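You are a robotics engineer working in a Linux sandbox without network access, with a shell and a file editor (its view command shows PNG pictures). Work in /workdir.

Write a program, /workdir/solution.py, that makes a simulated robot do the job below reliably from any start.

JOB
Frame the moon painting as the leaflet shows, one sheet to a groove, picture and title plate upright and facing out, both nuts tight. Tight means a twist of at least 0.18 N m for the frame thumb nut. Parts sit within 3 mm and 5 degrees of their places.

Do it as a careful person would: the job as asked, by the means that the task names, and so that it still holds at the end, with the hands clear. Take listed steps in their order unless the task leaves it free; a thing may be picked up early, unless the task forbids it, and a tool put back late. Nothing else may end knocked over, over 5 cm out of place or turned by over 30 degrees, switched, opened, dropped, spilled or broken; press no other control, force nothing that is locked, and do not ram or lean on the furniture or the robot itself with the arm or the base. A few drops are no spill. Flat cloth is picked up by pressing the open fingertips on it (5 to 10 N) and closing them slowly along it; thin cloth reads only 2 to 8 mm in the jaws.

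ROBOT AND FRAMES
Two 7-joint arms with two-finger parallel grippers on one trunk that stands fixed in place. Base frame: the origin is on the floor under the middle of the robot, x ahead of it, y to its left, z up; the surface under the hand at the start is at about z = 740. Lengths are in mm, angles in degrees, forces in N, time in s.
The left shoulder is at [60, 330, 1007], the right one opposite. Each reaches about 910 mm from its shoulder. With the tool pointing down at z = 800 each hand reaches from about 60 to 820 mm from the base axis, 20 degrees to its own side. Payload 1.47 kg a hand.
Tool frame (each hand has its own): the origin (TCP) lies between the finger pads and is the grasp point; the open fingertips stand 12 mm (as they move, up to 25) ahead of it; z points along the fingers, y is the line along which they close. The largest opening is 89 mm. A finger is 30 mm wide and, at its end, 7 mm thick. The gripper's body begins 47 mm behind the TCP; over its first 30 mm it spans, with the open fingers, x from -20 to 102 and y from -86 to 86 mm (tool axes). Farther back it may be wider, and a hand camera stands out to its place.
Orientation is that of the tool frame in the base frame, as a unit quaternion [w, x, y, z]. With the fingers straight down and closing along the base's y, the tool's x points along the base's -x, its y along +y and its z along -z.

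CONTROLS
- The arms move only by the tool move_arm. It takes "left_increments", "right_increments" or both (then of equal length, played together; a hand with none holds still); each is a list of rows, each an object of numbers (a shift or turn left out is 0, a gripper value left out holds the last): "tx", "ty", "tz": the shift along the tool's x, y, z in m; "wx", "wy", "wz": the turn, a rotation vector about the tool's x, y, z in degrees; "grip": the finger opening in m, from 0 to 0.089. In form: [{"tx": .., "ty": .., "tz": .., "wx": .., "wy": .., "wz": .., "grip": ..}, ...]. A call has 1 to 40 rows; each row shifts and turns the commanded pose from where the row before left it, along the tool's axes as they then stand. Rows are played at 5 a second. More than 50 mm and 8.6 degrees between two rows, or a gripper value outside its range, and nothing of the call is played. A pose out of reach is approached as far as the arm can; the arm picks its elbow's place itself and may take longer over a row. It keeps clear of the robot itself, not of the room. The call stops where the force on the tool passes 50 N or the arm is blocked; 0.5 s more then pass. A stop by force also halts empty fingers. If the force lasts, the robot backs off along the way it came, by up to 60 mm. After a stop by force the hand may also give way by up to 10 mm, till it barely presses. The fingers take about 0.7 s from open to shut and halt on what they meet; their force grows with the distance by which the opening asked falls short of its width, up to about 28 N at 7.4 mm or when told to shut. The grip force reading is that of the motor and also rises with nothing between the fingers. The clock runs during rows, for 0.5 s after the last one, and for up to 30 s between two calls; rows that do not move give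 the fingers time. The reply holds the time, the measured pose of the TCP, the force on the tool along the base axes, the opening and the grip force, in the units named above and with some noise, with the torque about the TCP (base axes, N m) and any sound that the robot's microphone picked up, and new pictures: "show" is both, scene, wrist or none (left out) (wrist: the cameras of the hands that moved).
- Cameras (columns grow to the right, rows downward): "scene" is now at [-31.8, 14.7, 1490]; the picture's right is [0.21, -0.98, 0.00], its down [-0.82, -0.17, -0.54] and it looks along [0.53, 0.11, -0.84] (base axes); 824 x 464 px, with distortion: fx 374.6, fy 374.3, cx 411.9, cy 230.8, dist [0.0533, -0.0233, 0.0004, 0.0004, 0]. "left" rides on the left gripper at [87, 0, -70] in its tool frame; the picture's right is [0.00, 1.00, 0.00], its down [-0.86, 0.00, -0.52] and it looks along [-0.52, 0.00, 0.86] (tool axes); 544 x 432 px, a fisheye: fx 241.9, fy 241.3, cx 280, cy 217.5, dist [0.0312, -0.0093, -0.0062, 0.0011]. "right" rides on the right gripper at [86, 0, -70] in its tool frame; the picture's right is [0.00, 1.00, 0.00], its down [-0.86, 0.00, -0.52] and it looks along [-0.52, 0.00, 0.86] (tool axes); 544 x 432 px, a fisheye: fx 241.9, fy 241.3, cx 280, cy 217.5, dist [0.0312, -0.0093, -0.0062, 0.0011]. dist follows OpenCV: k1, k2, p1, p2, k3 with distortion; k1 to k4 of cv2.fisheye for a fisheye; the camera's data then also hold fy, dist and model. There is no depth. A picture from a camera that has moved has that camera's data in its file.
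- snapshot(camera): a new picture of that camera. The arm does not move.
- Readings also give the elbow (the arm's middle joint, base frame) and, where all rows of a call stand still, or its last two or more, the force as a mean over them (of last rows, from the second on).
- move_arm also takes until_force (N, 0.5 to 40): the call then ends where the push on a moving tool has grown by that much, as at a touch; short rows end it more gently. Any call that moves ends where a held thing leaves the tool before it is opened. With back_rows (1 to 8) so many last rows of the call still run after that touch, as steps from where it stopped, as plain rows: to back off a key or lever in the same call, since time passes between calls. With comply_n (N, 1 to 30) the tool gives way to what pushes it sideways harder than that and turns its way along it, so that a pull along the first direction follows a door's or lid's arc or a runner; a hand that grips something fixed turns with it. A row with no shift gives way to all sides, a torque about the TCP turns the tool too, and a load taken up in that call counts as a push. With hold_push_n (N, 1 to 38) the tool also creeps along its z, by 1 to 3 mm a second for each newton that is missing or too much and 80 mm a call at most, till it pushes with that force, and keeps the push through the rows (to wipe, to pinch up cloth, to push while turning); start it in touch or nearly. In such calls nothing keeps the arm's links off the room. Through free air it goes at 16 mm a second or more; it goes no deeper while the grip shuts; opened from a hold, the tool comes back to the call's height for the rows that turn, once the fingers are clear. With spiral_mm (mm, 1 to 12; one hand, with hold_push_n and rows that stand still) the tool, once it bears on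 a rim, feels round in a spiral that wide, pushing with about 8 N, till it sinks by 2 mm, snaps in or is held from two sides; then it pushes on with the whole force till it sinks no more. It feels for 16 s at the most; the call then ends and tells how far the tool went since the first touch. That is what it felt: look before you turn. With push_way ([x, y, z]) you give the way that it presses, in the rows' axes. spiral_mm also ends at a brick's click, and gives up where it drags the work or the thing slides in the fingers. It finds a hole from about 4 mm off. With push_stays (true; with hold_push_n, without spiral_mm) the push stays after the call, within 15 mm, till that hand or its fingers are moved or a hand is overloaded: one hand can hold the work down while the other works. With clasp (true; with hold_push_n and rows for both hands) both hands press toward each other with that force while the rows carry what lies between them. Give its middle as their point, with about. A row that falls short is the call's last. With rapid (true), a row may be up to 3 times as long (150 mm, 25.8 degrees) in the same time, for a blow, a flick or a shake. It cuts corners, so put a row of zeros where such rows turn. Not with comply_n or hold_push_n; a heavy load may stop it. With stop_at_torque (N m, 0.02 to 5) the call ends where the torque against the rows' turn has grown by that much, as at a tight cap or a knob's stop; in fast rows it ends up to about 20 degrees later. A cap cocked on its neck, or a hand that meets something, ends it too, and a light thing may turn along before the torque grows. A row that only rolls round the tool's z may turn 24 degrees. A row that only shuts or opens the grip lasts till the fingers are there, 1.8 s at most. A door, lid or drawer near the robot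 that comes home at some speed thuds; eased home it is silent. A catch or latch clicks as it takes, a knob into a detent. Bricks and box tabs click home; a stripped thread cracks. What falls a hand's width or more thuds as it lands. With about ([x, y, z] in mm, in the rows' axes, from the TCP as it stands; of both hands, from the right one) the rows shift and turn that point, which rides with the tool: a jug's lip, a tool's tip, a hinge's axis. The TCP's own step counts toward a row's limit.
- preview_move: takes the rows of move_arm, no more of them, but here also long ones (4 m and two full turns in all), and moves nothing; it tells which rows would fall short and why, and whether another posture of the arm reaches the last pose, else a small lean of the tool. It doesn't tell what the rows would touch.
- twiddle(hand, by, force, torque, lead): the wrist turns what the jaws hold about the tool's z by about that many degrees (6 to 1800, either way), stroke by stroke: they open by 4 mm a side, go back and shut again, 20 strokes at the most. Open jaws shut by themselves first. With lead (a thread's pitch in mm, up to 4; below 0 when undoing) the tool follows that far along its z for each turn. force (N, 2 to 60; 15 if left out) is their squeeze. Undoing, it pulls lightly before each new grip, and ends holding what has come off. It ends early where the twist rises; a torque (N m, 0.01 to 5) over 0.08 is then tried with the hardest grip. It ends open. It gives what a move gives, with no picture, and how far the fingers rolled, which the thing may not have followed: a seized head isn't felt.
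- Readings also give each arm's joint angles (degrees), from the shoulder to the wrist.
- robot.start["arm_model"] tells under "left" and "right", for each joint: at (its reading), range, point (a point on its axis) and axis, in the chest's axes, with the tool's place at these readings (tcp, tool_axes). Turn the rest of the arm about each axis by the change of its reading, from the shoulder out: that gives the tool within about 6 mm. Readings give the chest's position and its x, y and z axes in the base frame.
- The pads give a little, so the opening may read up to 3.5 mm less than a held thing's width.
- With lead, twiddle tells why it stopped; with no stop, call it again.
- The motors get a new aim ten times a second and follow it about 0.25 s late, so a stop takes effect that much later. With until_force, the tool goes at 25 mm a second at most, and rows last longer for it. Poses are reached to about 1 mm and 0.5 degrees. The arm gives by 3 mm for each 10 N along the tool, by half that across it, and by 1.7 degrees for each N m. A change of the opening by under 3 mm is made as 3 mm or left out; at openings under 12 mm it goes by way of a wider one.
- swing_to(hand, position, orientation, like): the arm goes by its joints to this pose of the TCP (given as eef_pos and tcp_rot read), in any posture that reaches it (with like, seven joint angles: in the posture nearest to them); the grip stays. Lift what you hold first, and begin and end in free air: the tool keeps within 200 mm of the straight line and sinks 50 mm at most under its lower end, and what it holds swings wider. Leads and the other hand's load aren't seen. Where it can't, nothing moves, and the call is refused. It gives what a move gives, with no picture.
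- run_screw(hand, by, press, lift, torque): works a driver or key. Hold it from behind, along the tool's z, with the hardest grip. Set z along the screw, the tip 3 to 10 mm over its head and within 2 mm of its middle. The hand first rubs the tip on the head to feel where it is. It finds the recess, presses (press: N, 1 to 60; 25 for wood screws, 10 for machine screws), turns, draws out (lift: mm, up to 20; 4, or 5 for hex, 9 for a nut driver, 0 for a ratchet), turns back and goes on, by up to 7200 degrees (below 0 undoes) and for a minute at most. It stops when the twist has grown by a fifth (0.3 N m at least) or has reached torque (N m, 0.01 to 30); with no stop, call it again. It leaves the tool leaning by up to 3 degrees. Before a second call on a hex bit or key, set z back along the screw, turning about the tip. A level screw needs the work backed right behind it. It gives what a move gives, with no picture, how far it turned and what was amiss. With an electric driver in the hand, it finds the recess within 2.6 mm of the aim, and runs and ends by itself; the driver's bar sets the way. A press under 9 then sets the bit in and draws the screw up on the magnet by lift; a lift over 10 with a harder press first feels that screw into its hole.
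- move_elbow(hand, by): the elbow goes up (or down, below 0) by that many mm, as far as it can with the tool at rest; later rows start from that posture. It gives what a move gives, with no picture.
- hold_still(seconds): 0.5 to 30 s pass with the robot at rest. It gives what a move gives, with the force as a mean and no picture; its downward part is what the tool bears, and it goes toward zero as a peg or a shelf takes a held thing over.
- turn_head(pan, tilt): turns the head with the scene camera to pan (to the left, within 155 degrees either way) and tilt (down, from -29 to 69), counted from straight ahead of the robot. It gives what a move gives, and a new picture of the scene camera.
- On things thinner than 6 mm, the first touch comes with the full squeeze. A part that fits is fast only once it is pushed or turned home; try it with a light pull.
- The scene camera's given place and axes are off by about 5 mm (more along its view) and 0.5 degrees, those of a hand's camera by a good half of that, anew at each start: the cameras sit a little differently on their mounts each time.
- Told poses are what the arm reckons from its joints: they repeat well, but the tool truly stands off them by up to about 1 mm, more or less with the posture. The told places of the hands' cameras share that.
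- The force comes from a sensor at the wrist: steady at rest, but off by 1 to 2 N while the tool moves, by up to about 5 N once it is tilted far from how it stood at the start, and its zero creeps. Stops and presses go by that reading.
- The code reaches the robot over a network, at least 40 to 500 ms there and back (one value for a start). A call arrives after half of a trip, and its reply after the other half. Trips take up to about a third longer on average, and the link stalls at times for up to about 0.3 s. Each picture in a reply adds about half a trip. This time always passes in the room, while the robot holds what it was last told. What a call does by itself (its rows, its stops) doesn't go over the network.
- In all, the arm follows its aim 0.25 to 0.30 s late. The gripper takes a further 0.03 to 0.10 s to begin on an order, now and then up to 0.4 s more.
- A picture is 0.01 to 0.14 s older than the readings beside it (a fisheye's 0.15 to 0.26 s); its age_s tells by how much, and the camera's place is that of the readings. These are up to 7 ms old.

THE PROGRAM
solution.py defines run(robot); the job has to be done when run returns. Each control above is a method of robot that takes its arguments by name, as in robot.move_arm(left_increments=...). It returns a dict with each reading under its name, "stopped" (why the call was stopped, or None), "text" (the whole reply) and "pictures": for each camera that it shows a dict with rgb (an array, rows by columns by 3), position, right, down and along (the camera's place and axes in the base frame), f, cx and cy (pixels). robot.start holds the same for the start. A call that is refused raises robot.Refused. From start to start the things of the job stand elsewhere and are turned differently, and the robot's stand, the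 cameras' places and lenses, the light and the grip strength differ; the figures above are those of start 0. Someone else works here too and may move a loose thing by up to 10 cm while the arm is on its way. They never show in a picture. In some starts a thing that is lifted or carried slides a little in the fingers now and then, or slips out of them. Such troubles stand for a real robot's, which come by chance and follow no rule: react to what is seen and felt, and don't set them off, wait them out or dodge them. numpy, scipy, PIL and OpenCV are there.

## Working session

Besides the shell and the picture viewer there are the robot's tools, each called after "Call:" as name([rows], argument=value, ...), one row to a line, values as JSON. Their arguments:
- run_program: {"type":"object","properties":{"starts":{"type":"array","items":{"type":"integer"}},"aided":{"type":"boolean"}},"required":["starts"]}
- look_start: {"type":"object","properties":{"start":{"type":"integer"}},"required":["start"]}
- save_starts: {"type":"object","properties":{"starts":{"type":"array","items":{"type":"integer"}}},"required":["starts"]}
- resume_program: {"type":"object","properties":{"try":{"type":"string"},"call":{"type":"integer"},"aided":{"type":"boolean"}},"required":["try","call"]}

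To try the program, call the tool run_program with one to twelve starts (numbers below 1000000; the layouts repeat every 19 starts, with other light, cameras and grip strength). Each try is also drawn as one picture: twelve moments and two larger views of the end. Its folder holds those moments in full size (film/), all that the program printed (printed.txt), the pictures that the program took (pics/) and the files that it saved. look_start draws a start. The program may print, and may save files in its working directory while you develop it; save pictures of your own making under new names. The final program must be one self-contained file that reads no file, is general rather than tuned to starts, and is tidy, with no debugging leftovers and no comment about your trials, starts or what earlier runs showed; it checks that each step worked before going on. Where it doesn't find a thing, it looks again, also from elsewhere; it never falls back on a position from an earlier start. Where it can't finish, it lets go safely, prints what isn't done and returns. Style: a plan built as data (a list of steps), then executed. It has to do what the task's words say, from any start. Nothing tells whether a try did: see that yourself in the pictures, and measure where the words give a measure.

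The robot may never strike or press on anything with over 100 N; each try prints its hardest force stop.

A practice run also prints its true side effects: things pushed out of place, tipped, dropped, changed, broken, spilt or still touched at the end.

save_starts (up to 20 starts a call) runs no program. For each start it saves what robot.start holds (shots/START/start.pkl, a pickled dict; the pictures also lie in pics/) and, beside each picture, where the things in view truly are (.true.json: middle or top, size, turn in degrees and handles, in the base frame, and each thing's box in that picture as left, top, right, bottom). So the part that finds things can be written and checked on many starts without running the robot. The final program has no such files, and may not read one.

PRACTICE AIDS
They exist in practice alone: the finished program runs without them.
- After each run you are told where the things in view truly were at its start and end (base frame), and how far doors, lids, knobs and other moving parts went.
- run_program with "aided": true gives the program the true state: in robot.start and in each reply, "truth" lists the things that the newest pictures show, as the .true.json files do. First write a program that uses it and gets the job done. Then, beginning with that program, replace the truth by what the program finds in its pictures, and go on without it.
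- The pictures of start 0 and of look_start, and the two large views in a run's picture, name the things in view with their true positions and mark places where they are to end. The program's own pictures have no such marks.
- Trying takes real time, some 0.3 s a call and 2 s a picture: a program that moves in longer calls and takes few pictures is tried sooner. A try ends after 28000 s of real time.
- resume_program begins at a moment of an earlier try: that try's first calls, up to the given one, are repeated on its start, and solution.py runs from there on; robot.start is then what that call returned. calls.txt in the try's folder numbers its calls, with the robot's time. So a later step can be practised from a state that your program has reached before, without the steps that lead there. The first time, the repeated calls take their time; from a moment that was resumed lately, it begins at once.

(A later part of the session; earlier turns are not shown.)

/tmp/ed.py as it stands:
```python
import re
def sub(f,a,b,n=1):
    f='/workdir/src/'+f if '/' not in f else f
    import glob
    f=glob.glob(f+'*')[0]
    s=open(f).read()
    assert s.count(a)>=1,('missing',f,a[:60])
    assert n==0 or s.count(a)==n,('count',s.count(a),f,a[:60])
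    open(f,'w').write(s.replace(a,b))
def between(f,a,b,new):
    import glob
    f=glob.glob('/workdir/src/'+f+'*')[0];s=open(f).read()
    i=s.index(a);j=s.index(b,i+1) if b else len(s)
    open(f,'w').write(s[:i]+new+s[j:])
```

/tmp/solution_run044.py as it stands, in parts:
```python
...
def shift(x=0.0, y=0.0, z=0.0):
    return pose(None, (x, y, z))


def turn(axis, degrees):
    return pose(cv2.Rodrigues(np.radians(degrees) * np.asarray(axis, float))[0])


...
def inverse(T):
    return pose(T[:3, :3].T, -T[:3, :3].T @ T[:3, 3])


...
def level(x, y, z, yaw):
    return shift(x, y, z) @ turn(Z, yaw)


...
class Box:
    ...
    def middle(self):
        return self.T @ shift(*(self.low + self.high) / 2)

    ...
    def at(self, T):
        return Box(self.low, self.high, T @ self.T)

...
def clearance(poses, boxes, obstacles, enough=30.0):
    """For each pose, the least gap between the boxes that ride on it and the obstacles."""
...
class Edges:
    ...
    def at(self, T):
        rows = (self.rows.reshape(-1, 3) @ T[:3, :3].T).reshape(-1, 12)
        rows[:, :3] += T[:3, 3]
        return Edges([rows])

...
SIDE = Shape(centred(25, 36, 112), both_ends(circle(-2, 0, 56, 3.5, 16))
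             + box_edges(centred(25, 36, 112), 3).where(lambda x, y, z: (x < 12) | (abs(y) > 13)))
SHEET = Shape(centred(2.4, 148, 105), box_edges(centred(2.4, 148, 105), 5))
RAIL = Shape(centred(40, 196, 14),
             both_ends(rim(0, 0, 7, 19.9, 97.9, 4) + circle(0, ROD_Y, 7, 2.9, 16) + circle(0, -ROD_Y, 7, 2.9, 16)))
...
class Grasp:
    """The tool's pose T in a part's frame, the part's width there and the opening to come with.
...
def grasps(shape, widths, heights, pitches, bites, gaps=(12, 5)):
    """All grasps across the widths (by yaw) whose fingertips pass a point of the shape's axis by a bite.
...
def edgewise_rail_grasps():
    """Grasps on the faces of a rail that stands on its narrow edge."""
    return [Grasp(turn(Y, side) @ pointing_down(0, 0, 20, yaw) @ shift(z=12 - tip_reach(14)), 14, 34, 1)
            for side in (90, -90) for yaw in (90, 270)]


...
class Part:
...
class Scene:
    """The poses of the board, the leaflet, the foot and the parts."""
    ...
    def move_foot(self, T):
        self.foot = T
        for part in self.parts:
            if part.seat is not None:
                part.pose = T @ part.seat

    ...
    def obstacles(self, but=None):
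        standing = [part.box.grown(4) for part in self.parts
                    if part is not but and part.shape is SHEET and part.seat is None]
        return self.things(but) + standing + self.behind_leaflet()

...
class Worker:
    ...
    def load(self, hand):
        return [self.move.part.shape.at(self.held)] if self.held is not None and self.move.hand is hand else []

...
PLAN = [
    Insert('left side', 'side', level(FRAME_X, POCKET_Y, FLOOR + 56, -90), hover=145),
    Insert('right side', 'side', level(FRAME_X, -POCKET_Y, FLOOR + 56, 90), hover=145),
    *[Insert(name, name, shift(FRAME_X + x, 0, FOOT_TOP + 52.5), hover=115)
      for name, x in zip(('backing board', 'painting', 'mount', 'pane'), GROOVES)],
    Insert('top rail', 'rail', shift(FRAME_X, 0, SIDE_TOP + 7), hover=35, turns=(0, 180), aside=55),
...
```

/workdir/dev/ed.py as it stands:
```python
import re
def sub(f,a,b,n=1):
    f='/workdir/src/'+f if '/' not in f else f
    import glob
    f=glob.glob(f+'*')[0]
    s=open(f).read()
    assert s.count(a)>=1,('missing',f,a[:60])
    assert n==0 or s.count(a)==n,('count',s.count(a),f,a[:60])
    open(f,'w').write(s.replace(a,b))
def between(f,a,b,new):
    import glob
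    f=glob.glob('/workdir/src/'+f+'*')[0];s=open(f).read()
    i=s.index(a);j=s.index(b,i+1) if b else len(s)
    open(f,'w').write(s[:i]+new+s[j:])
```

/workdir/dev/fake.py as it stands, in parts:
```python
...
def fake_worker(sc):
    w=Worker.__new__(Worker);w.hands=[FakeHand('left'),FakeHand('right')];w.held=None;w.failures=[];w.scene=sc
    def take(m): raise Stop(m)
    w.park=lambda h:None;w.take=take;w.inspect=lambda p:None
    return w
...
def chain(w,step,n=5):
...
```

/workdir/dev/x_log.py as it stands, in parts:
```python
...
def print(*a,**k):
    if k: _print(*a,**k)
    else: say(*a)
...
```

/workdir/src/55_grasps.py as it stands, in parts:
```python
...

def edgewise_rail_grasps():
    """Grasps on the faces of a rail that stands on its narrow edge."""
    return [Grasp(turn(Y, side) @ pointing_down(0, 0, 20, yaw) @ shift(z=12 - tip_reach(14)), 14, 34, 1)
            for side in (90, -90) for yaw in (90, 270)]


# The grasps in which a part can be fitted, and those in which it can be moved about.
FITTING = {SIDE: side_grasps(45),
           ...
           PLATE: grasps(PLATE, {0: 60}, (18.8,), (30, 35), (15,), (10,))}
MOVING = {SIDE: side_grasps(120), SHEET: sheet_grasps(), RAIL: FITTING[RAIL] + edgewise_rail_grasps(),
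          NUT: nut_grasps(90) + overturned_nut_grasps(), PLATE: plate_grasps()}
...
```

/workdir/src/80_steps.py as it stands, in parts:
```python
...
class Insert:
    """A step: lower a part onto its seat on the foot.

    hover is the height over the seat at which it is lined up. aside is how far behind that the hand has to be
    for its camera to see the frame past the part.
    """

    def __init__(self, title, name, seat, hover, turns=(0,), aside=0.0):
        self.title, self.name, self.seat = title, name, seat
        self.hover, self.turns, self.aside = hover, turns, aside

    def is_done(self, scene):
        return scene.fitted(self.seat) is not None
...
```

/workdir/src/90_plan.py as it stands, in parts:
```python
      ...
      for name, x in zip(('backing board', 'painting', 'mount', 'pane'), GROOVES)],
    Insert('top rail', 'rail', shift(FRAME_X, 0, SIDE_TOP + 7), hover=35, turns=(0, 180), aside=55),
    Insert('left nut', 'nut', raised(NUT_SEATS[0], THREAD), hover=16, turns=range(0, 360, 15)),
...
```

```bash
cd /workdir; for f in runs/03[4-9]*/printed.txt runs/04*/printed.txt; do grep -h "slipped\|cannot be taken\|Stopped" $f | sort | uniq -c | sed "s|^|$(dirname $f|cut -c6-) |"; done | cut -c1-170; ls -d runs/03[4-9]* runs/04* | wc -l; cat dev/x_slip.py dev/x_drop.py dev/t_nomove.py; grep -n "^GRIPPER_BODY" -B3 -A28 /tmp/solution_run044.py; grep -n "^POSTURES" -A6 /tmp/solution_run044.py;  sed -n 1356,1372p /tmp/solution_run044.py
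```

```text
034_start44       1 right nut: the nut cannot be taken where it is; looking again.
035_start48       1 Stopped: the step "pane" keeps failing. Not done: pane, top rail, left nut, left nut tight, right nut, right nut tight, title plate.
035_start48       4 pane: the pane cannot be taken where it is; looking again.
035_start49       1 Stopped: the step "right side" keeps failing. Not done: right side, backing board, painting, mount, pane, top rail, left nut, left nut tight, right nu
035_start49       1 left side: it slipped out of the left hand; looking again.
035_start49       2 right side: the side cannot be taken where it is; looking again.
035_start52       1 pane: it slipped out of the right hand; looking again.
035_start52       1 right nut: it slipped out of the left hand; looking again.
036_start56       1 right nut: it slipped out of the right hand; looking again.
036_start58       2 mount: it slipped out of the left hand; looking again.
036_start58       1 top rail: it slipped out of the left hand; looking again.
036_start59       1 Stopped: the step "pane" keeps failing. Not done: pane, top rail, left nut, left nut tight, right nut, right nut tight, title plate.
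036_start59       2 left side: it slipped out of the left hand; looking again.
036_start59       1 pane: it slipped out of the right hand; looking again.
036_start60       1 right side: it slipped out of the left hand; looking again.
036_start63       1 mount: it slipped out of the left hand; looking again.
038_start68       1 left nut: it slipped out of the left hand; looking again.
038_start68       1 right nut: it slipped out of the left hand; looking again.
038_start68       1 right side: it slipped out of the left hand; looking again.
038_start68       1 top rail: it slipped out of the left hand; looking again.
038_start69       1 Stopped: the step "right nut" keeps failing. Not done: right nut, right nut tight, title plate.
038_start69       2 left nut: it slipped out of the left hand; looking again.
038_start69      10 right nut: the nut cannot be taken where it is; looking again.
038_start69       1 top rail: it slipped out of the left hand; looking again.
038_start72       1 Stopped: the step "mount" keeps failing. Not done: mount, pane, top rail, left nut, left nut tight, right nut, right nut tight, title plate.
038_start72       3 mount: it slipped out of the left hand; looking again.
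038_start74       1 right nut: it slipped out of the left hand; looking again.
038_start75       1 top rail: it slipped out of the left hand; looking again.
038_start77       1 mount: it slipped out of the left hand; looking again.
038_start77       2 title plate: it slipped out of the right hand; looking again.
038_start77       1 top rail: it slipped out of the left hand; looking again.
038_start78       1 right side: it slipped out of the right hand; looking again.
040_start70       5 it slipped out of the left hand
041_start80       1 Stopped: the step "pane" keeps failing. Not done: pane, top rail, left nut, left nut tight, right nut, right nut tight, title plate.
041_start80       1 pane: the pane cannot be taken where it is; looking again.
041_start81       1 backing board: it slipped out of the left hand; looking again.
041_start81       1 painting: it slipped out of the right hand; looking again.
041_start81       1 right side: it slipped out of the left hand; looking again.
041_start82       1 Stopped: the step "right nut" keeps failing. Not done: right nut, right nut tight, title plate.
041_start82       1 mount: it slipped out of the left hand; looking again.
041_start82       1 right nut: it slipped out of the left hand; looking again.
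041_start82       2 right side: it slipped out of the left hand; looking again.
041_start83       1 painting: it slipped out of the left hand; looking again.
041_start83       1 title plate: it slipped out of the right hand; looking again.
041_start84       1 painting: it slipped out of the left hand; looking again.
041_start84       1 pane: it slipped out of the left hand; looking again.
041_start84       1 right side: it slipped out of the right hand; looking again.
041_start87       1 Stopped: the step "left nut" keeps failing. Not done: left nut, left nut tight, right nut, right nut tight, title plate.
041_start87       1 backing board: it slipped out of the left hand; looking again.
041_start87       1 left nut: it slipped out of the left hand; looking again.
041_start87       2 left nut: the nut cannot be taken where it is; looking again.
041_start88       2 right nut: it slipped out of the left hand; looking again.
041_start88       1 title plate: it slipped out of the right hand; looking again.
042_start100       1 mount: it slipped out of the left hand; looking again.
042_start95       1 Stopped: the step "left nut" keeps failing. Not done: left nut, left nut tight, right nut, right nut tight, title plate.
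042_start95       2 left nut: it slipped out of the left hand; looking again.
043_start110       1 title plate: it slipped out of the left hand; looking again.
044_start116       1 pane: it slipped out of the right hand; looking again.
044_start118       1 right nut: it slipped out of the right hand; looking again.
044_start118       1 right side: it slipped out of the left hand; looking again.
044_start123       1 right side: it slipped out of the right hand; looking again.
044_start125       2 right nut: it slipped out of the left hand; looking again.
044_start126       1 painting: it slipped out of the left hand; looking again.
045_start125       1 Stopped: the step "top rail" keeps failing. Not done: top rail.
045_start125       1 top rail: it slipped out of the left hand; looking again.
045_start125      14 top rail: the rail cannot be taken where it is; looking again.
104

# dev: make parts fall on their first way to the frame
SLIPS=None
_carry=Worker.carry
def carry(w,goal):
    global SLIPS,RNG
    if SLIPS is None:
        RNG=np.random.default_rng(int(w.robot.start['pictures']['left']['rgb'].sum()))
        SLIPS=pick_slips(RNG);log('SLIPS',SLIPS)
    m,sc=w.move,w.scene;h=m.hand
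    if m.part.name in SLIPS and sys._getframe(1).f_code.co_name=='attempt':
        k=SLIPS.pop(m.part.name);w.park(w.other(h))
        legs=next(h.ways(goal@inverse(w.held),gripper_boxes(h.opening)+w.load(h),sc.obstacles(m.part)+sc.grounds(),sc.airspace()))
        poses=[T for leg in legs for T in leg];n=len(legs[0])
        k=int(k*n) if k<1 else n+int((k-1)*len(legs[1]))
        rows=rows_through(h.aim,poses[:k+1]);rows[-1]['grip']=min(h.opening+28,89)/1000
        try: h.play(rows+[{}])
        except Slipped: pass
        h.least_opening=-np.inf;log('DROP',m.part.name,k,n,(inverse(sc.board)@h.pose@w.held)[:3,3])
        raise Slipped('INJECTED')
    return _carry(w,goal)
Worker.carry=carry
def pick_slips(rng):
    return {n:round(float(rng.uniform(0.2,1.6)),2) for n in ('painting','plate',str(rng.choice(['backing board','mount','pane'])))}

# dev experiment: let sheets fall on their way, and record views of where they land
def drop(w,name,k,rng):
    sc=w.scene;step=next(s for s in PLAN if getattr(s,'name','')==name);part=sc.free(name)[0]
    m=w.choose([part],FITTING[part.shape],np.array([sc.foot@step.seat]),step.hover,24*(part.shape is SHEET))
    w.take(m);h=m.hand;w.sight_held(h.look())
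    legs=next(h.ways(raised(m.goal,step.hover+20)@inverse(w.held),gripper_boxes(2)+w.load(h),sc.obstacles(part)+sc.grounds(),sc.airspace()))
    poses=[T for leg in legs for T in leg];n=len(legs[0])
    k=int(k*n) if k<1 else n+int((k-1)*len(legs[1]))
    rows=rows_through(h.aim,poses[:k+1]);rows[-1]['grip']=0.03
    try: h.play(rows+[{}])
    except Slipped: pass
    h.least_opening=-np.inf
    REC.append(dict(who='drop',name=name,T=h.pose@w.held,views=[len(PICS)]));log('DROP',name,k,n,(inverse(sc.board)@h.pose@w.held)[:3,3])
    w.held=None;sc.parts.remove(part);w.withdraw(h)
def _run(robot):
    w=Worker(robot);w.survey();rng=np.random.default_rng(int(abs(w.scene.board[1,3])*1000)+int(robot.start['pictures']['left']['rgb'].sum()))
    jobs=[('pane',rng.uniform(0,1.4))];sc=w.scene
    sc.parts.remove(sc.free('painting')[0]) if False else None
    for name,k in jobs:
        try: drop(w,name,k,rng)
        except Trouble as t: log('TROUBLE',name,t);w.held=None;[w.withdraw(h) for h in w.hands]
    REC.append(dict(who='after',name='',views=[len(PICS)],parts=[(p.name,p.pose) for p in w.scene.parts]))
    vs=w.look_round(sc.board)
    t=[t for v in vs for t in v.truth if 'pane' in t['name']]
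    if t:
        t=t[0];log('TRUE',t);lo,hi=t['foot_top_z']
        p=Part('pane',SHEET,pose(None,t['centre'])@turn(Z,t['yaw']+90)@turn(Y,90*(hi-lo<80)));sc.parts.append(p)
        REC.append(dict(who='close',name='',views=[v.n for v in w.look_at(p)],truth=t))
    for h in w.hands: w.park(h)
from fake import *
R=load_rec(sys.argv[1]);k=int(sys.argv[2])
r=[r for r in R['rec'] if r['who']=='nomove'][k]
sc=Scene(R['board']);sc.move_foot(r['foot']);sc.leaflet=R['leaflet']
SH={'side':SIDE,'rail':RAIL,'nut':NUT,'plate':PLATE}
for n,T,seat,me in r['parts']:
    p=Part(n,SH.get(n,SHEET),T);p.seat=seat;sc.parts.append(p);p.stand=sc.stand_of(p.shape,T) if seat is None else None
    if me: part=p
w=fake_worker(sc);print((inverse(sc.board)@part.pose)[:3,3],tilt(part.pose))
seen=[]
def cv(s,stops): seen.append((s,stops));return False
FakeHand.can_visit=cv
for postures in POSTURES[part.shape]:
    goals,costs=w.resting_goals(part,postures);seen.clear()
    m=w.choose([part],MOVING[part.shape],goals,30,10,costs)
    print(tilt(postures[0]),len(goals),np.isfinite(costs).sum(),len(seen))
    for h,st in seen[:40:3]:
        st=np.array(st);print('   ',h.name,'lean %.0f>%.0f sp%.0f roll %.0f>%.0f'%(tilt(st[1]@DOWN),tilt(st[-1]@DOWN),h.spare_reach(st).min(),h.roll(st[1]),h.roll(st[-1])),(inverse(sc.board)@st[-1])[:3,3].round(),st[1][:3,2],st[-1][:3,2])
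337-
338-# ---------------------------------------------------------------- the gripper
339-
340:GRIPPER_BODY = [Box((-31, -56, -150), (31, 56, -47)),           # the housing
341-                Box((-59, -20, -140), (-25, 20, -76)),          # the cable's plug
342-                Box((25, -24, -115), (111, 24, -62)),           # the camera
343-                Box((-50, -50, -205), (50, 50, -110)),          # the wrist
344-                Box((-105, -105, -300), (105, 105, -205))]      # wherever the forearm may join it
345-
346-
347-def tip_reach(opening):
348-    """How far the fingertips stand ahead of the TCP."""
349-    return float(np.interp(opening, (0, 20, 36, 50, 70, 89), (24.2, 25.2, 24.8, 23.0, 18.7, 12.6)))
350-
351-
352-def finger_boxes(opening):
353-    """Boxes round both fingers and their links, in the tool's frame."""
354-    half, tip = opening / 2, tip_reach(opening)
355-    knuckle = min(half + 52, 87)
356-    boxes = []
357-    for side in (1, -1):
358-        boxes.append(Box((-15, side * half, tip - 44), (15, side * (half + 7.5), tip)))
359-        boxes.append(Box((-9, side * half, tip - 44), (9, side * (half + 14), tip - 9)))
360-        boxes.append(Box((-12, side * half, -47), (12, side * (half + 27), tip - 33)))
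361-        boxes.append(Box((-12, side * min(half, 22), -77), (12, side * knuckle, -30)))
362-    return boxes
363-
364-
365-def gripper_boxes(opening):
366-    return GRIPPER_BODY + finger_boxes(opening)
367-
368-
1666:POSTURES = {SIDE: ([np.eye(4)], [turn(Y, 90) @ turn(Z, yaw) for yaw in range(0, 360, 90)]),
1667-            RAIL: ([np.eye(4)], [turn(Y, 50), turn(Y, -50)]),
1668-            NUT: [[turn(Y, leaning)] for leaning in (0, 30, 90, 180)]}
1669-
1670-
1671-class Worker:
1672-    """Finds the parts, takes them and puts them down."""
    @property
    def ready(self):
        """Whether it may be fitted as it is. A sheet or the plate has to stand upright first."""
        return self.shape not in STANDS or tilt(self.pose) < 20


LOOSE = (('rail', RAIL, walnut, 1, Box((-200, -440, 0), (200, 440, 20))),
         ('side', SIDE, walnut, 2, Box((-200, -440, 0), (300, 440, 62))),
         ('nut', NUT, brass, 2, Box((-200, -440, -8), (200, 440, 40))),
         ('plate', PLATE, brass, 1, Box((-200, -440, -12), (200, 440, 44))))
OVER_RAIL = Box((FRAME_X - 24, -102, RAIL_TOP), (FRAME_X + 24, 102, RAIL_TOP + 26))
# What shows which way up a part is, and how much of that is enough.
SIGNS = {'painting': (sky, 0.2), 'plate': (lettering, 0.03)}


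class Scene:
    """The poses of the board, the leaflet, the foot and the parts."""
```

```bash
cd /workdir && cat dev/fake.py; cp -r src /tmp/src_ctx14a; for s in 036_start58 038_start68 038_start69 038_start75 038_start77; do grep -A25 "top rail: it slipped" runs/$s/log.txt | grep -m2 "FOUND\|TAKE" | cut -c1-170; done; grep -n "def find_loose" -A62 /tmp/solution_run044.py; grep -n "def sight(" -A32 /tmp/solution_run044.py; grep -n "^LOOSENESS\|^SLIDES" -A3 /tmp/solution_run044.py; grep -n "def ways" -A36 /tmp/solution_run044.py; grep -n "def obstacles" -A16 /tmp/solution_run044.py
```

```text
from dv import *
import time
class FakeHand(Hand):
    wound_up=False
    def __init__(s,name):
        s.name=name;s.sign=1 if name=='left' else -1;s.shoulder=vec(60,330*s.sign,1007)
        s.rest=shift(*s.shoulder)@pointing_down(220,240*s.sign,90,130*s.sign)
    def can_visit(s,stops): return True
class Stop(Exception): pass
def fake_worker(sc):
    w=Worker.__new__(Worker);w.hands=[FakeHand('left'),FakeHand('right')];w.held=None;w.failures=[];w.scene=sc
    def take(m): raise Stop(m)
    w.park=lambda h:None;w.take=take;w.inspect=lambda p:None
    return w
def desc(m,B):
    st=np.array(m.stops)
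    return '%s w%d op%.0f c%.1f lean %.0f>%.0f sp%.0f roll %.0f>%.0f to %s t%.0f'%(m.hand.name[0],m.grasp.width,m.grasp.opening,m.grasp.cost,tilt(st[1]@DOWN),tilt(st[-1]@DOWN),m.hand.spare_reach(st).min(),m.hand.roll(st[1]),m.hand.roll(st[-1]),(inverse(B)@m.goal)[:3,3].round().astype(int).tolist(),tilt(m.goal))
def chain(w,step,n=5):
    "moves until the step's part is fitted"
    sc=w.scene;out=[]
    for k in range(n):
        try: step.attempt(w)
        except Stop as e: m=e.args[0]
        except Trouble as e: out.append(str(e));return out,False
        out.append(desc(m,sc.board));m.part.pose=m.goal;m.part.stand=sc.stand_of(m.part.shape,m.goal)
        if m.hover==step.hover: m.part.seat=inverse(sc.foot)@m.goal;return out,True
        if m.part.shape is NUT: m.part.pose=laid_flat(NUT,m.goal,sc.board)
        if m.part.shape is SHEET and m.part.name!='painting': sc.orient_flat(m.part,[])
    return out,False
def scene_of(s):
    f='/workdir/dev/scene_%d.pkl'%s;c=calibrated(s);sc=Scene(c['B']);sc.move_foot(c['F']);sc.find_standing(c['V'],c['scene'])
    if not os.path.exists(f):
        sc.leaflet=find_leaflet(c['V']+[c['scene']],c['B']);sc.find_loose(c['V'])
        pickle.dump((sc.leaflet,[(p.name,p.pose) for p in sc.parts if p.shape not in STANDS]),open(f,'wb'))
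    else:
        sc.leaflet,ps=pickle.load(open(f,'rb'));sc.parts+=[Part(n,dict(side=SIDE,rail=RAIL,nut=NUT)[n],T) for n,T in ps]
    return sc
[337] FOUND [('rail', [-84.0, -0.0, 7.0], 0, True), ('nut', [24.0, 171.0, 7.0], 0, True), ('nut', [-58.0, -146.0, 7.0], 0, True)] missing []
[338] TAKE rail left lean 0>0 slant 0 op 64  w 40 cost 0.0 at [-84.   -0.4   6.9] tilt 0 to [ 38.9  -0.1 134.8] t0 cpu 72
[210] FOUND [('rail', [-85.0, 0.0, 7.0], 0, True), ('nut', [131.0, -83.0, 7.0], 0, True), ('nut', [-77.0, 164.0, 7.0], 0, True)] missing []
[211] TAKE rail left lean 0>0 slant 0 op 64  w 40 cost 0.0 at [-84.8   0.    6.9] tilt 0 to [ 38.   -0.3 134.9] t0 cpu 62
[170] FOUND [('rail', [-85.0, 1.0, 7.0], 0, True), ('nut', [5.0, 179.0, 7.0], 0, True), ('nut', [137.0, -33.0, 7.0], 0, True)] missing []
[172] TAKE rail left lean 0>0 slant 0 op 64  w 40 cost 0.0 at [-85.1   0.8   6.9] tilt 0 to [ 38.7  -0.7 135. ] t0 cpu 28
[167] FOUND [('rail', [-109.0, -33.0, 7.0], 0, True), ('nut', [133.0, -155.0, 7.0], 0, True), ('nut', [-92.0, 172.0, 7.0], 0, True)] missing []
[168] TAKE rail left lean 0>0 slant 0 op 64  w 40 cost 0.0 at [-108.8  -33.2    6.7] tilt 0 to [ 37.4  -2.  134.9] t0 cpu 31
[294] FOUND [('rail', [-84.0, -1.0, 7.0], 0, True), ('nut', [25.0, 170.0, 7.0], 0, True), ('nut', [-58.0, -146.0, 7.0], 0, True)] missing []
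[295] TAKE rail left lean 0>0 slant 0 op 64  w 40 cost 0.0 at [-83.6  -1.    6.9] tilt 0 to [ 39.1  -1.1 135.2] t0 cpu 56
1522:    def find_loose(self, views):
1523-        """Enter the parts that are found by their colour and not yet fitted. Gives the names of those not found."""
1524-        missing = []
1525-        self.parts = [part for part in self.parts if part.seat is not None or part.stand or part.shape is SHEET]
1526-        for name, shape, colour, count, region in LOOSE:
1527-            regions = [region.at(self.board)] + [OVER_RAIL.at(self.foot)] * self.closed
1528-            for _ in range(count - sum(part.name == name for part in self.parts)):
1529-                finds = (self.find_coloured(name, shape, colour, views, box) for box in regions)
1530-                found = next(filter(None, finds), None)
1531-                if found is None:
1532-                    missing.append(name)
1533-                    break
1534-                self.parts.append(found)
1535-        for part in self.parts:
1536-            if part.seat is None and not part.stand and part.shape is not SHEET:
1537-                self.orient(part, views)
1538-                on_board = BOARD.at(self.board).gap(part.pose[:3, 3] - (part.shape.high[2] + 5) * Z) < -2
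1539-                may_have_fallen = part.shape is PLATE or self.closed    # only a close look shows which way up it lies
1540-                part.sure &= tilt(part.pose) < 3 and on_board and not may_have_fallen
1541-        return missing
1542-
1543-    def find_coloured(self, name, shape, colour, views, region):
1544-        """A part in the region that has the shape and the colour, and is not yet entered. None if there is none."""
1545-        known = [box.grown(2) for box in self.things()]
1546-        if region.middle[2, 3] > self.board[2, 3] + SIDE_TOP:       # up there only the nuts are in the way
1547-            known = [part.box.grown(2) for part in self.parts if part.shape is NUT]
1548-        elif colour is brass:
1549-            del known[:len(FIXTURES) + 1]       # the stands and the foot are not of that colour, and may bear the part
1550-        search, best, found = Search(views, colour, self.board, known, self.behind_leaflet()), 0.95, None
1551-        for contrast, rough in itertools.islice(search.rough_poses(shape, region), 8):
1552-            if contrast > 0.2:
1553-                T, support = pin_down(shape, rough, nearest_views(views, rough, 6), self.blockers(), self.board)
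1554-                merit = support + search.contrast(shape, T[None], 2.5)[0]
1555-                if any(box.gap(T[:3, 3]) < 6 for box in self.behind_leaflet()):
1556-                    continue        # it is only printed there
1557-                if merit > best:
1558-                    best, found = merit, Part(name, shape, T)
1559-                if merit > 1.2 and support > 0.75:
1560-                    break
1561-        return found
1562-
1563-    def orient(self, part, views, like=None):
1564-        """Turn a part's frame to where its features are: a face, grooves, or a top like that of an earlier pose."""
1565-        if part.shape in STANDS:
1566-            self.orient_flat(part, views)
1567-        elif part.shape is not NUT:
1568-            top, outward = part.pose[:3, 2], part.pose[:3, 3] - self.board[:3, 3]
1569-            upward = like[:3, 2] if like is not None and part.shape is SIDE else Z if abs(top[2]) > 0.2 else outward
1570-            part.pose = part.pose @ turn(X, 180 * (top @ upward < 0))
1571-        if part.shape is SIDE:
1572-            ahead, behind = (ribbing(views, part.pose, face, self.blockers(part)) for face in (1, -1))
1573-            part.sure = ahead is not None or behind is not None
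1574-            if (0.04 if ahead is None else ahead) < (0.04 if behind is None else behind):
1575-                part.pose = part.pose @ turn(Z, 180)
1576-
1577-    def find_near(self, part, views):
1578-        """Look for a part near its pose, and see which way up it is. True if it is found."""
1579-        before = part.pose
1580-        found = part.shape in STANDS and self.find_flat(part, views)
1581-        if not found and part.shape is not SHEET:
1582-            colour = next(colour for name, _, colour, _, _ in LOOSE if name == part.name)
1583-            self.parts.remove(part)
1584-            round_it = centred(70, 70, 40).at(shift(*before[:3, 3]))
1792:    def sight(self, part, views):
1793-        """Correct the pose of a part that is about to be taken."""
1794-        if part.stand:
1795-            T, support = self.scene.in_stand(part, views)
1796-        else:
1797-            spread = (3, 3, 0.7, 0.1, 0.1, 4) if tilt(part.pose) < 3 else (1.5, 1.5, 1.5, 2, 2, 2)
1798-            reaches = (5, 3, 2, 2) if part.shape in STANDS else (10, 7, 4, 3, 2, 2)
1799-            T, fit = locate(part.shape.edges, part.pose, views[-1:], self.scene.blockers(part), spread, reaches)
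1800-            support = fit.support * (fit.count >= 15)
1801-            if part.shape is NUT:
1802-                T = at_height(T, part.pose[2, 3], views[-1].eye)
1803-        if support < (0.3 if part.shape in STANDS else 0.5):
1804-            raise Missed(part)
1805-        part.pose = T
1806-
1807-    def sight_held(self, view):
1808-        """Correct the held part's pose in the fingers."""
1809-        tool, shape = view.tool, self.move.part.shape
1810-        pivot, hiding = tool @ shift(z=15), self.scene.blockers(self.move.part)
1811-        spread, best = LOOSENESS.get(shape, (2, 1, 1.5, 0.2, 1.5, 0.2)), (0.0, None)
1812-        reaches = (3, 2, 2) if shape is SHEET else (10, 7, 4, 3, 2, 2)
1813-        if shape is SHEET:
1814-            normal, middle = self.held[:3, 0], self.held[:3, 3]
1815-            self.held = shift(y=jaw_middle(view) - normal @ (middle - 15 * Z) / normal[1]) @ self.held
1816-        for x, down, by in SLIDES[:{SHEET: 1, NUT: 3}.get(shape)]:
1817-            start = raised(pivot @ nudge((x, 0, 0, 0, by, 0)) @ inverse(pivot) @ tool @ self.held, -down)
1818-            T, fit = locate(shape.edges, start, [view], hiding, spread, reaches, pivot)
1819-            if fit.support > best[0] + 0.08:
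1820-                best = (fit.support, T)
1821-            if best[0] > 0.72:
1822-                break
1823-        support, T = best
1824-        if support > 0.4:
1661:SLIDES = ((0, 0, 0), (0, 5, 0), (0, 10, 0), (0, 15, 0), (5, 0, 0), (-5, 0, 0),
1662-          *((0, down, by) for down in (0, 6, 12) for by in (6, -6, 12, -12)))
1663-# How far off a held part may be: along and about the tool's axes. A sheet is seen edge on.
1664:LOOSENESS = {SHEET: (0.01, 0.4, 0.01, 0.3, 0.01, 0.3), PLATE: (2, 0.3, 1.5, 0.2, 1.5, 0.2)}
1665-# How a part may be put down: ready to be fitted at best, else in a posture on the way there.
1666-POSTURES = {SIDE: ([np.eye(4)], [turn(Y, 90) @ turn(Z, yaw) for yaw in range(0, 360, 90)]),
1667-            RAIL: ([np.eye(4)], [turn(Y, 50), turn(Y, -50)]),
1168:    def ways(self, goal, boxes, obstacles, passed):
1169-        """Clear ways to the goal for the boxes on the tool: up, across and down.
1170-
1171-        On a long way across they also keep clear of the passed boxes.
1172-        """
1173-        start = self.aim
1174-        ends = clearance([start, goal], boxes, obstacles)
1175-        higher, extra = max(start[2, 3], goal[2, 3]), self.winding(start, goal, self.joints[6])
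1176-        far = bool(offset(start, goal) > 40 or angle(start, goal) > 20 or extra)
1177-
1178-        def over(T, height, slant):
1179-            return self.within_reach(shift(*(height - T[2, 3]) * (Z - slant * T[:3, 2] * (1, 1, 0))) @ T, 6)
1180-
1181-        for room, slant in itertools.product((25, 14, 6), (0, 0.7)):
1182-            room_across = room if far else min(*ends - 1, room)
1183-            for rise in range(0, 300, 20):
1184-                up, down = over(start, higher + rise, slant), over(goal, higher + rise, slant)
1185-                checks = ((between(start, up, 10), obstacles, min(ends[0] - 1, room)),
1186-                          (between(up, down, 15, extra), obstacles + passed * far, room_across),
1187-                          (between(down, goal, 10), obstacles, min(ends[1] - 1, room)))
1188-                if all(clearance(poses, boxes, others).min() >= need for poses, others, need in checks):
1189-                    yield between(start, up, 20), between(up, down, 35, extra), between(down, goal, 20)
1190-                    break
1191-
1192-    def travel(self, goal, obstacles, passed=(), load=()):
1193-        """Go to the goal clear of the obstacles. False, with no move made, if there is no way."""
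1194-        for legs in self.ways(goal, gripper_boxes(self.opening) + list(load), obstacles, list(passed)):
1195-            if self.reaches(*legs):
1196-                self.follow([T for leg in legs for T in leg])
1197-                return True
1198-        return False
1199-
1200-
1201-# ---------------------------------------------------------------- ways to hold the parts
1202-
1203-STANDOFF = 65.0                     # the TCP's height over a part when the hand stops to look at it
1204-
1420:    def obstacles(self, but=None):
1421-        standing = [part.box.grown(4) for part in self.parts
1422-                    if part is not but and part.shape is SHEET and part.seat is None]
1423-        return self.things(but) + standing + self.behind_leaflet()
1424-
1425-    def airspace(self):
1426-        """The room over the board in which a loose part may turn up."""
1427-        return [Box(BOARD.low, BOARD.high + 108 * Z, self.board)]
1428-
1429-    # Finding the sheets and the plate
1430-
1431-    def locate_stand(self, stand, views, hiding):
1432-        """Correct the pose of a stand's slot by the views."""
1433-        blockers = self.things()[len(FIXTURES):] + hiding
1434-        T, fit = locate(stand.edges, self.slots[stand], views, blockers, (2, 2, 0.5, 0.1, 0.1, 0.3), (5, 3, 2, 2))
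1435-        if fit.support > 0.5 and fit.count > 30:
1436-            self.slots[stand] = T
```

```bash
cd /workdir && python3 - <<'E'
import sys;sys.path.insert(0,'dev')
from ed import *
sub('9','hover=35, turns=(0, 180), aside=55','hover=35, turns=(0, 180), aside=-120') if 'aside=55' in open(__import__('glob').glob('/workdir/src/9*')[0]).read() else None
E
grep -ln "aside=55\|edgewise_rail_grasps\|aside is how far" src/*; cat > dev/t_railnear.py <<'E'
from fake import *
import multiprocessing as mp
def case(a):
    s,x,y,yaw,z,roll=a
    R=RECS[s];sc=Scene(R['board']);sc.move_foot(R['foot']);sc.leaflet=R['leaflet']
    for st in PLAN[:6]:
        p=Part(st.name,SIDE if st.name=='side' else SHEET,sc.foot@st.seat);p.seat=st.seat;sc.parts.append(p)
    rail=Part('rail',RAIL,sc.foot@level(x,y,z,yaw)@turn(Y,roll))
    if clearance([rail.pose],[RAIL],sc.obstacles())[0]<-0.5: return a,None,None
    sc.parts.append(rail);w=fake_worker(sc);t=time.time();out,ok=chain(w,PLAN[6],3)
    return a,ok,out+['%.0fs'%(time.time()-t)]
RECS={}
for s in (125,122,115):
    R=pickle.load(open(f'/workdir/runs/045_start{s}/rec.pkl','rb'));RECS[s]={k:R[k] for k in('board','foot','leaflet')}
C=[(s,x,y,yaw,7,0) for s in (125,122) for x,y,yaw in [(-105,0,0),(-95,0,0),(-85,0,0),(-80,10,0),(-75,0,0),(-68,0,0),(-68,40,0),(-80,0,8),(-95,0,-15),(-115,0,30),(70,0,0),(80,0,0),(90,0,5),(105,0,0),(125,0,0)]]
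C+=[(s,*c) for s in (125,122) for c in [(-58,0,0,21,-55),(-62,0,0,16,-32),(-60,0,0,20,90),(-75,0,0,20,90),(-30,0,0,41.5,90),(8,0,0,160.2,0),(8,10,12,138,0),(62,0,0,16,32)]]
if __name__=='__main__':
    with mp.Pool(os.cpu_count()) as P:
        for a,ok,out in P.imap(case,C): print(a,ok,out and ' | '.join(out)[:190],flush=True)
E
nproc; cd dev && time OMP_NUM_THREADS=1 timeout 550 python3 t_railnear.py
```

```text
src/55_grasps.py
src/80_steps.py
2
(125, -105, 0, 0, 7, 0) True l w40 op64 c0.0 lean 0>0 sp209 roll -80>97 to [37, 1, 135] t0 | 0s
(125, -95, 0, 0, 7, 0) True l w40 op50 c1.0 lean 0>0 sp209 roll -81>97 to [37, 1, 135] t0 | 0s
(125, -85, 0, 0, 7, 0) False the rail cannot be taken where it is | 1s
(125, -80, 10, 0, 7, 0) False the rail cannot be taken where it is | 1s
(125, -75, 0, 0, 7, 0) False the rail cannot be taken where it is | 1s
(125, -68, 0, 0, 7, 0) False the rail cannot be taken where it is | 1s
(125, -68, 40, 0, 7, 0) False the rail cannot be taken where it is | 1s
(125, -80, 0, 8, 7, 0) False the rail cannot be taken where it is | 1s
(125, -95, 0, -15, 7, 0) True l w40 op50 c1.0 lean 0>0 sp209 roll -96>97 to [37, 1, 135] t0 | 0s
(125, -115, 0, 30, 7, 0) True l w40 op64 c0.0 lean 0>0 sp209 roll -50>97 to [37, 1, 135] t0 | 0s
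(125, 70, 0, 0, 7, 0) False the rail cannot be taken where it is | 1s
(125, 80, 0, 0, 7, 0) False the rail cannot be taken where it is | 1s
(125, 90, 0, 5, 7, 0) False the rail cannot be taken where it is | 1s
(125, 105, 0, 0, 7, 0) True l w40 op50 c1.0 lean 0>0 sp146 roll -84>-83 to [37, 1, 135] t0 | 0s
(125, 125, 0, 0, 7, 0) True l w40 op64 c0.0 lean 0>0 sp127 roll -84>97 to [37, 1, 135] t0 | 0s
(122, -105, 0, 0, 7, 0) True l w40 op64 c0.0 lean 0>0 sp277 roll -56>-65 to [40, -1, 135] t0 | 0s
(122, -95, 0, 0, 7, 0) True l w40 op50 c1.0 lean 0>0 sp277 roll -58>-65 to [40, -1, 135] t0 | 0s
(122, -85, 0, 0, 7, 0) False the rail cannot be taken where it is | 1s
(122, -80, 10, 0, 7, 0) False the rail cannot be taken where it is | 1s
(122, -75, 0, 0, 7, 0) False the rail cannot be taken where it is | 1s
(122, -68, 0, 0, 7, 0) False the rail cannot be taken where it is | 1s
(122, -68, 40, 0, 7, 0) False the rail cannot be taken where it is | 1s
(122, -80, 0, 8, 7, 0) False the rail cannot be taken where it is | 1s
(122, -95, 0, -15, 7, 0) True l w40 op50 c1.0 lean 0>0 sp277 roll -73>-65 to [40, -1, 135] t0 | 0s
(122, -115, 0, 30, 7, 0) True l w40 op64 c0.0 lean 0>0 sp277 roll -25>-65 to [40, -1, 135] t0 | 0s
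(122, 70, 0, 0, 7, 0) False the rail cannot be taken where it is | 1s
(122, 80, 0, 0, 7, 0) False the rail cannot be taken where it is | 1s
(122, 90, 0, 5, 7, 0) False the rail cannot be taken where it is | 1s
(122, 105, 0, 0, 7, 0) True l w40 op50 c1.0 lean 0>0 sp229 roll -70>-65 to [40, -1, 135] t0 | 0s
(122, 125, 0, 0, 7, 0) True l w40 op64 c0.0 lean 0>0 sp210 roll -71>-65 to [40, -1, 135] t0 | 0s
(125, -58, 0, 0, 21, -55) False the rail cannot be taken where it is | 1s
(125, -62, 0, 0, 16, -32) None None
(125, -60, 0, 0, 20, 90) False the rail cannot be taken where it is | 1s
(125, -75, 0, 0, 20, 90) False l w14 op34 c1.0 lean 0>40 sp316 roll -81>-77 to [-90, -10, 20] t50 | l w14 op34 c1.0 lean 40>40 sp511 roll -77>-77 to [-90, -10, 20] t50 | l w14 op34 c1.0 lean 40>40 sp511 roll -77>-77 to [-
(125, -30, 0, 0, 41.5, 90) False the rail cannot be taken where it is | 1s
(125, 8, 0, 0, 160.2, 0) True l w40 op64 c0.0 lean 0>0 sp190 roll -83>97 to [37, 1, 135] t0 | 0s
(125, 8, 10, 12, 138, 0) None None
(125, 62, 0, 0, 16, 32) None None
(122, -58, 0, 0, 21, -55) False the rail cannot be taken where it is | 1s
(122, -62, 0, 0, 16, -32) None None
(122, -60, 0, 0, 20, 90) False the rail cannot be taken where it is | 1s
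(122, -75, 0, 0, 20, 90) False l w14 op34 c1.0 lean 0>40 sp380 roll -59>-64 to [-90, 70, 20] t50 | l w14 op34 c1.0 lean 40>40 sp592 roll -64>-64 to [-90, 70, 20] t50 | l w14 op34 c1.0 lean 40>40 sp592 roll -64>-64 to [-90
(122, -30, 0, 0, 41.5, 90) False the rail cannot be taken where it is | 1s
(122, 8, 0, 0, 160.2, 0) True l w40 op64 c0.0 lean 0>0 sp255 roll -65>-65 to [40, -1, 135] t0 | 0s
(122, 8, 10, 12, 138, 0) None None
(122, 62, 0, 0, 16, 32) None None
real	0m20.534s
user	0m37.990s
sys	0m0.172s
```

```bash
cd /workdir && python3 - <<'E'
import sys;sys.path.insert(0,'dev')
from ed import *
sub('80','turns=(0, 180), aside=55','turns=(0, 180), aside=-120')
sub('80','''aside is how far behind that the hand has to be
    for its camera to see the frame past the part.''','''aside is the shift along the foot's x
    with which the hand's camera sees the foot past the part.''')
between('55','def edgewise_rail_grasps','# The grasps in which a part can be fitted','''def rail_grasps():
    """Grasps on a rail that lies flat or stands on its narrow edge.

    Those toward its ends are for where the hand has no room over its middle.
    """
    found = []
    for along, pitches in ((0, (0,)), *((y, range(-60, 61, 15)) for y in (45, -45, 82, -82))):
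        for roll, width, height in ((0, 40, 0), (90, 14, 12), (-90, 14, 12)):
            spot = shift(y=along) @ turn(Y, roll)
            found += [Grasp(spot @ grasp.T, width, grasp.opening, grasp.cost + 1 + abs(along) / 30)
                      for grasp in grasps(RAIL.at(inverse(spot)), {90: width, 270: width}, (height,), pitches,
                                          (4, -0.5, -5), (10, 5))]
    return found


''')
sub('55','FITTING[RAIL] + edgewise_rail_grasps()','FITTING[RAIL] + rail_grasps()')
E
sed -i 's/^        if m.part.shape is NUT: m.part.pose=laid_flat(NUT,m.goal,sc.board)/        if m.part.shape in (NUT,RAIL): m.part.pose=laid_flat(m.part.shape,m.goal,sc.board)/' dev/fake.py
cd dev && time OMP_NUM_THREADS=1 timeout 570 python3 t_railnear.py
```

```text
(125, -105, 0, 0, 7, 0) True l w40 op64 c0.0 lean 0>0 sp209 roll -80>97 to [37, 1, 135] t0 | 0s
(125, -95, 0, 0, 7, 0) True l w40 op50 c1.0 lean 0>0 sp209 roll -81>97 to [37, 1, 135] t0 | 0s
(125, -85, 0, 0, 7, 0) False the rail cannot be taken where it is | 1s
(125, -80, 10, 0, 7, 0) False the rail cannot be taken where it is | 1s
(125, -75, 0, 0, 7, 0) False the rail cannot be taken where it is | 1s
(125, -68, 0, 0, 7, 0) False the rail cannot be taken where it is | 1s
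(125, -68, 40, 0, 7, 0) False the rail cannot be taken where it is | 1s
(125, -80, 0, 8, 7, 0) False the rail cannot be taken where it is | 1s
(125, -95, 0, -15, 7, 0) True l w40 op50 c1.0 lean 0>0 sp209 roll -96>97 to [37, 1, 135] t0 | 0s
(125, -115, 0, 30, 7, 0) True l w40 op64 c0.0 lean 0>0 sp209 roll -50>97 to [37, 1, 135] t0 | 0s
(125, 70, 0, 0, 7, 0) False the rail cannot be taken where it is | 1s
(125, 80, 0, 0, 7, 0) False the rail cannot be taken where it is | 1s
(125, 90, 0, 5, 7, 0) False the rail cannot be taken where it is | 1s
(125, 105, 0, 0, 7, 0) True l w40 op50 c1.0 lean 0>0 sp146 roll -84>-83 to [37, 1, 135] t0 | 0s
(125, 125, 0, 0, 7, 0) True l w40 op64 c0.0 lean 0>0 sp127 roll -84>97 to [37, 1, 135] t0 | 0s
(122, -105, 0, 0, 7, 0) True l w40 op64 c0.0 lean 0>0 sp277 roll -56>-65 to [40, -1, 135] t0 | 0s
(122, -95, 0, 0, 7, 0) True l w40 op50 c1.0 lean 0>0 sp277 roll -58>-65 to [40, -1, 135] t0 | 0s
(122, -85, 0, 0, 7, 0) False the rail cannot be taken where it is | 1s
(122, -80, 10, 0, 7, 0) False the rail cannot be taken where it is | 1s
(122, -75, 0, 0, 7, 0) False the rail cannot be taken where it is | 1s
(122, -68, 0, 0, 7, 0) False the rail cannot be taken where it is | 1s
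(122, -68, 40, 0, 7, 0) False the rail cannot be taken where it is | 1s
(122, -80, 0, 8, 7, 0) False the rail cannot be taken where it is | 1s
(122, -95, 0, -15, 7, 0) True l w40 op50 c1.0 lean 0>0 sp277 roll -73>-65 to [40, -1, 135] t0 | 0s
(122, -115, 0, 30, 7, 0) True l w40 op64 c0.0 lean 0>0 sp277 roll -25>-65 to [40, -1, 135] t0 | 0s
(122, 70, 0, 0, 7, 0) False the rail cannot be taken where it is | 1s
(122, 80, 0, 0, 7, 0) False the rail cannot be taken where it is | 1s
(122, 90, 0, 5, 7, 0) False the rail cannot be taken where it is | 1s
(122, 105, 0, 0, 7, 0) True l w40 op50 c1.0 lean 0>0 sp229 roll -70>-65 to [40, -1, 135] t0 | 0s
(122, 125, 0, 0, 7, 0) True l w40 op64 c0.0 lean 0>0 sp210 roll -71>-65 to [40, -1, 135] t0 | 0s
(125, -58, 0, 0, 21, -55) False the rail cannot be taken where it is | 1s
(125, -62, 0, 0, 16, -32) None None
(125, -60, 0, 0, 20, 90) False the rail cannot be taken where it is | 1s
(125, -75, 0, 0, 20, 90) True l w14 op34 c1.0 lean 0>40 sp316 roll -81>-77 to [-90, -10, 20] t50 | l w40 op64 c0.0 lean 0>0 sp209 roll -77>97 to [37, 1, 135] t0 | 1s
(125, -30, 0, 0, 41.5, 90) False the rail cannot be taken where it is | 1s
(125, 8, 0, 0, 160.2, 0) True l w40 op64 c0.0 lean 0>0 sp190 roll -83>97 to [37, 1, 135] t0 | 0s
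(125, 8, 10, 12, 138, 0) None None
(125, 62, 0, 0, 16, 32) None None
(122, -58, 0, 0, 21, -55) False the rail cannot be taken where it is | 1s
(122, -62, 0, 0, 16, -32) None None
(122, -60, 0, 0, 20, 90) False the rail cannot be taken where it is | 1s
(122, -75, 0, 0, 20, 90) True l w14 op34 c1.0 lean 0>40 sp380 roll -59>-64 to [-90, 70, 20] t50 | l w40 op64 c0.0 lean 0>0 sp277 roll -66>-65 to [40, -1, 135] t0 | 1s
(122, -30, 0, 0, 41.5, 90) False the rail cannot be taken where it is | 1s
(122, 8, 0, 0, 160.2, 0) True l w40 op64 c0.0 lean 0>0 sp255 roll -65>-65 to [40, -1, 135] t0 | 0s
(122, 8, 10, 12, 138, 0) None None
(122, 62, 0, 0, 16, 32) None NoneTraceback (most recent call last):
  File "<stdin>", line 3, in <module>
  File "/workdir/dev/ed.py", line 7, in sub
    assert s.count(a)>=1,('missing',f,a[:60])
           ^^^^^^^^^^^^^
AssertionError: ('missing', '/workdir/src/80_steps.py', 'turns=(0, 180), aside=55')

real	0m18.133s
user	0m34.461s
sys	0m0.153s
```

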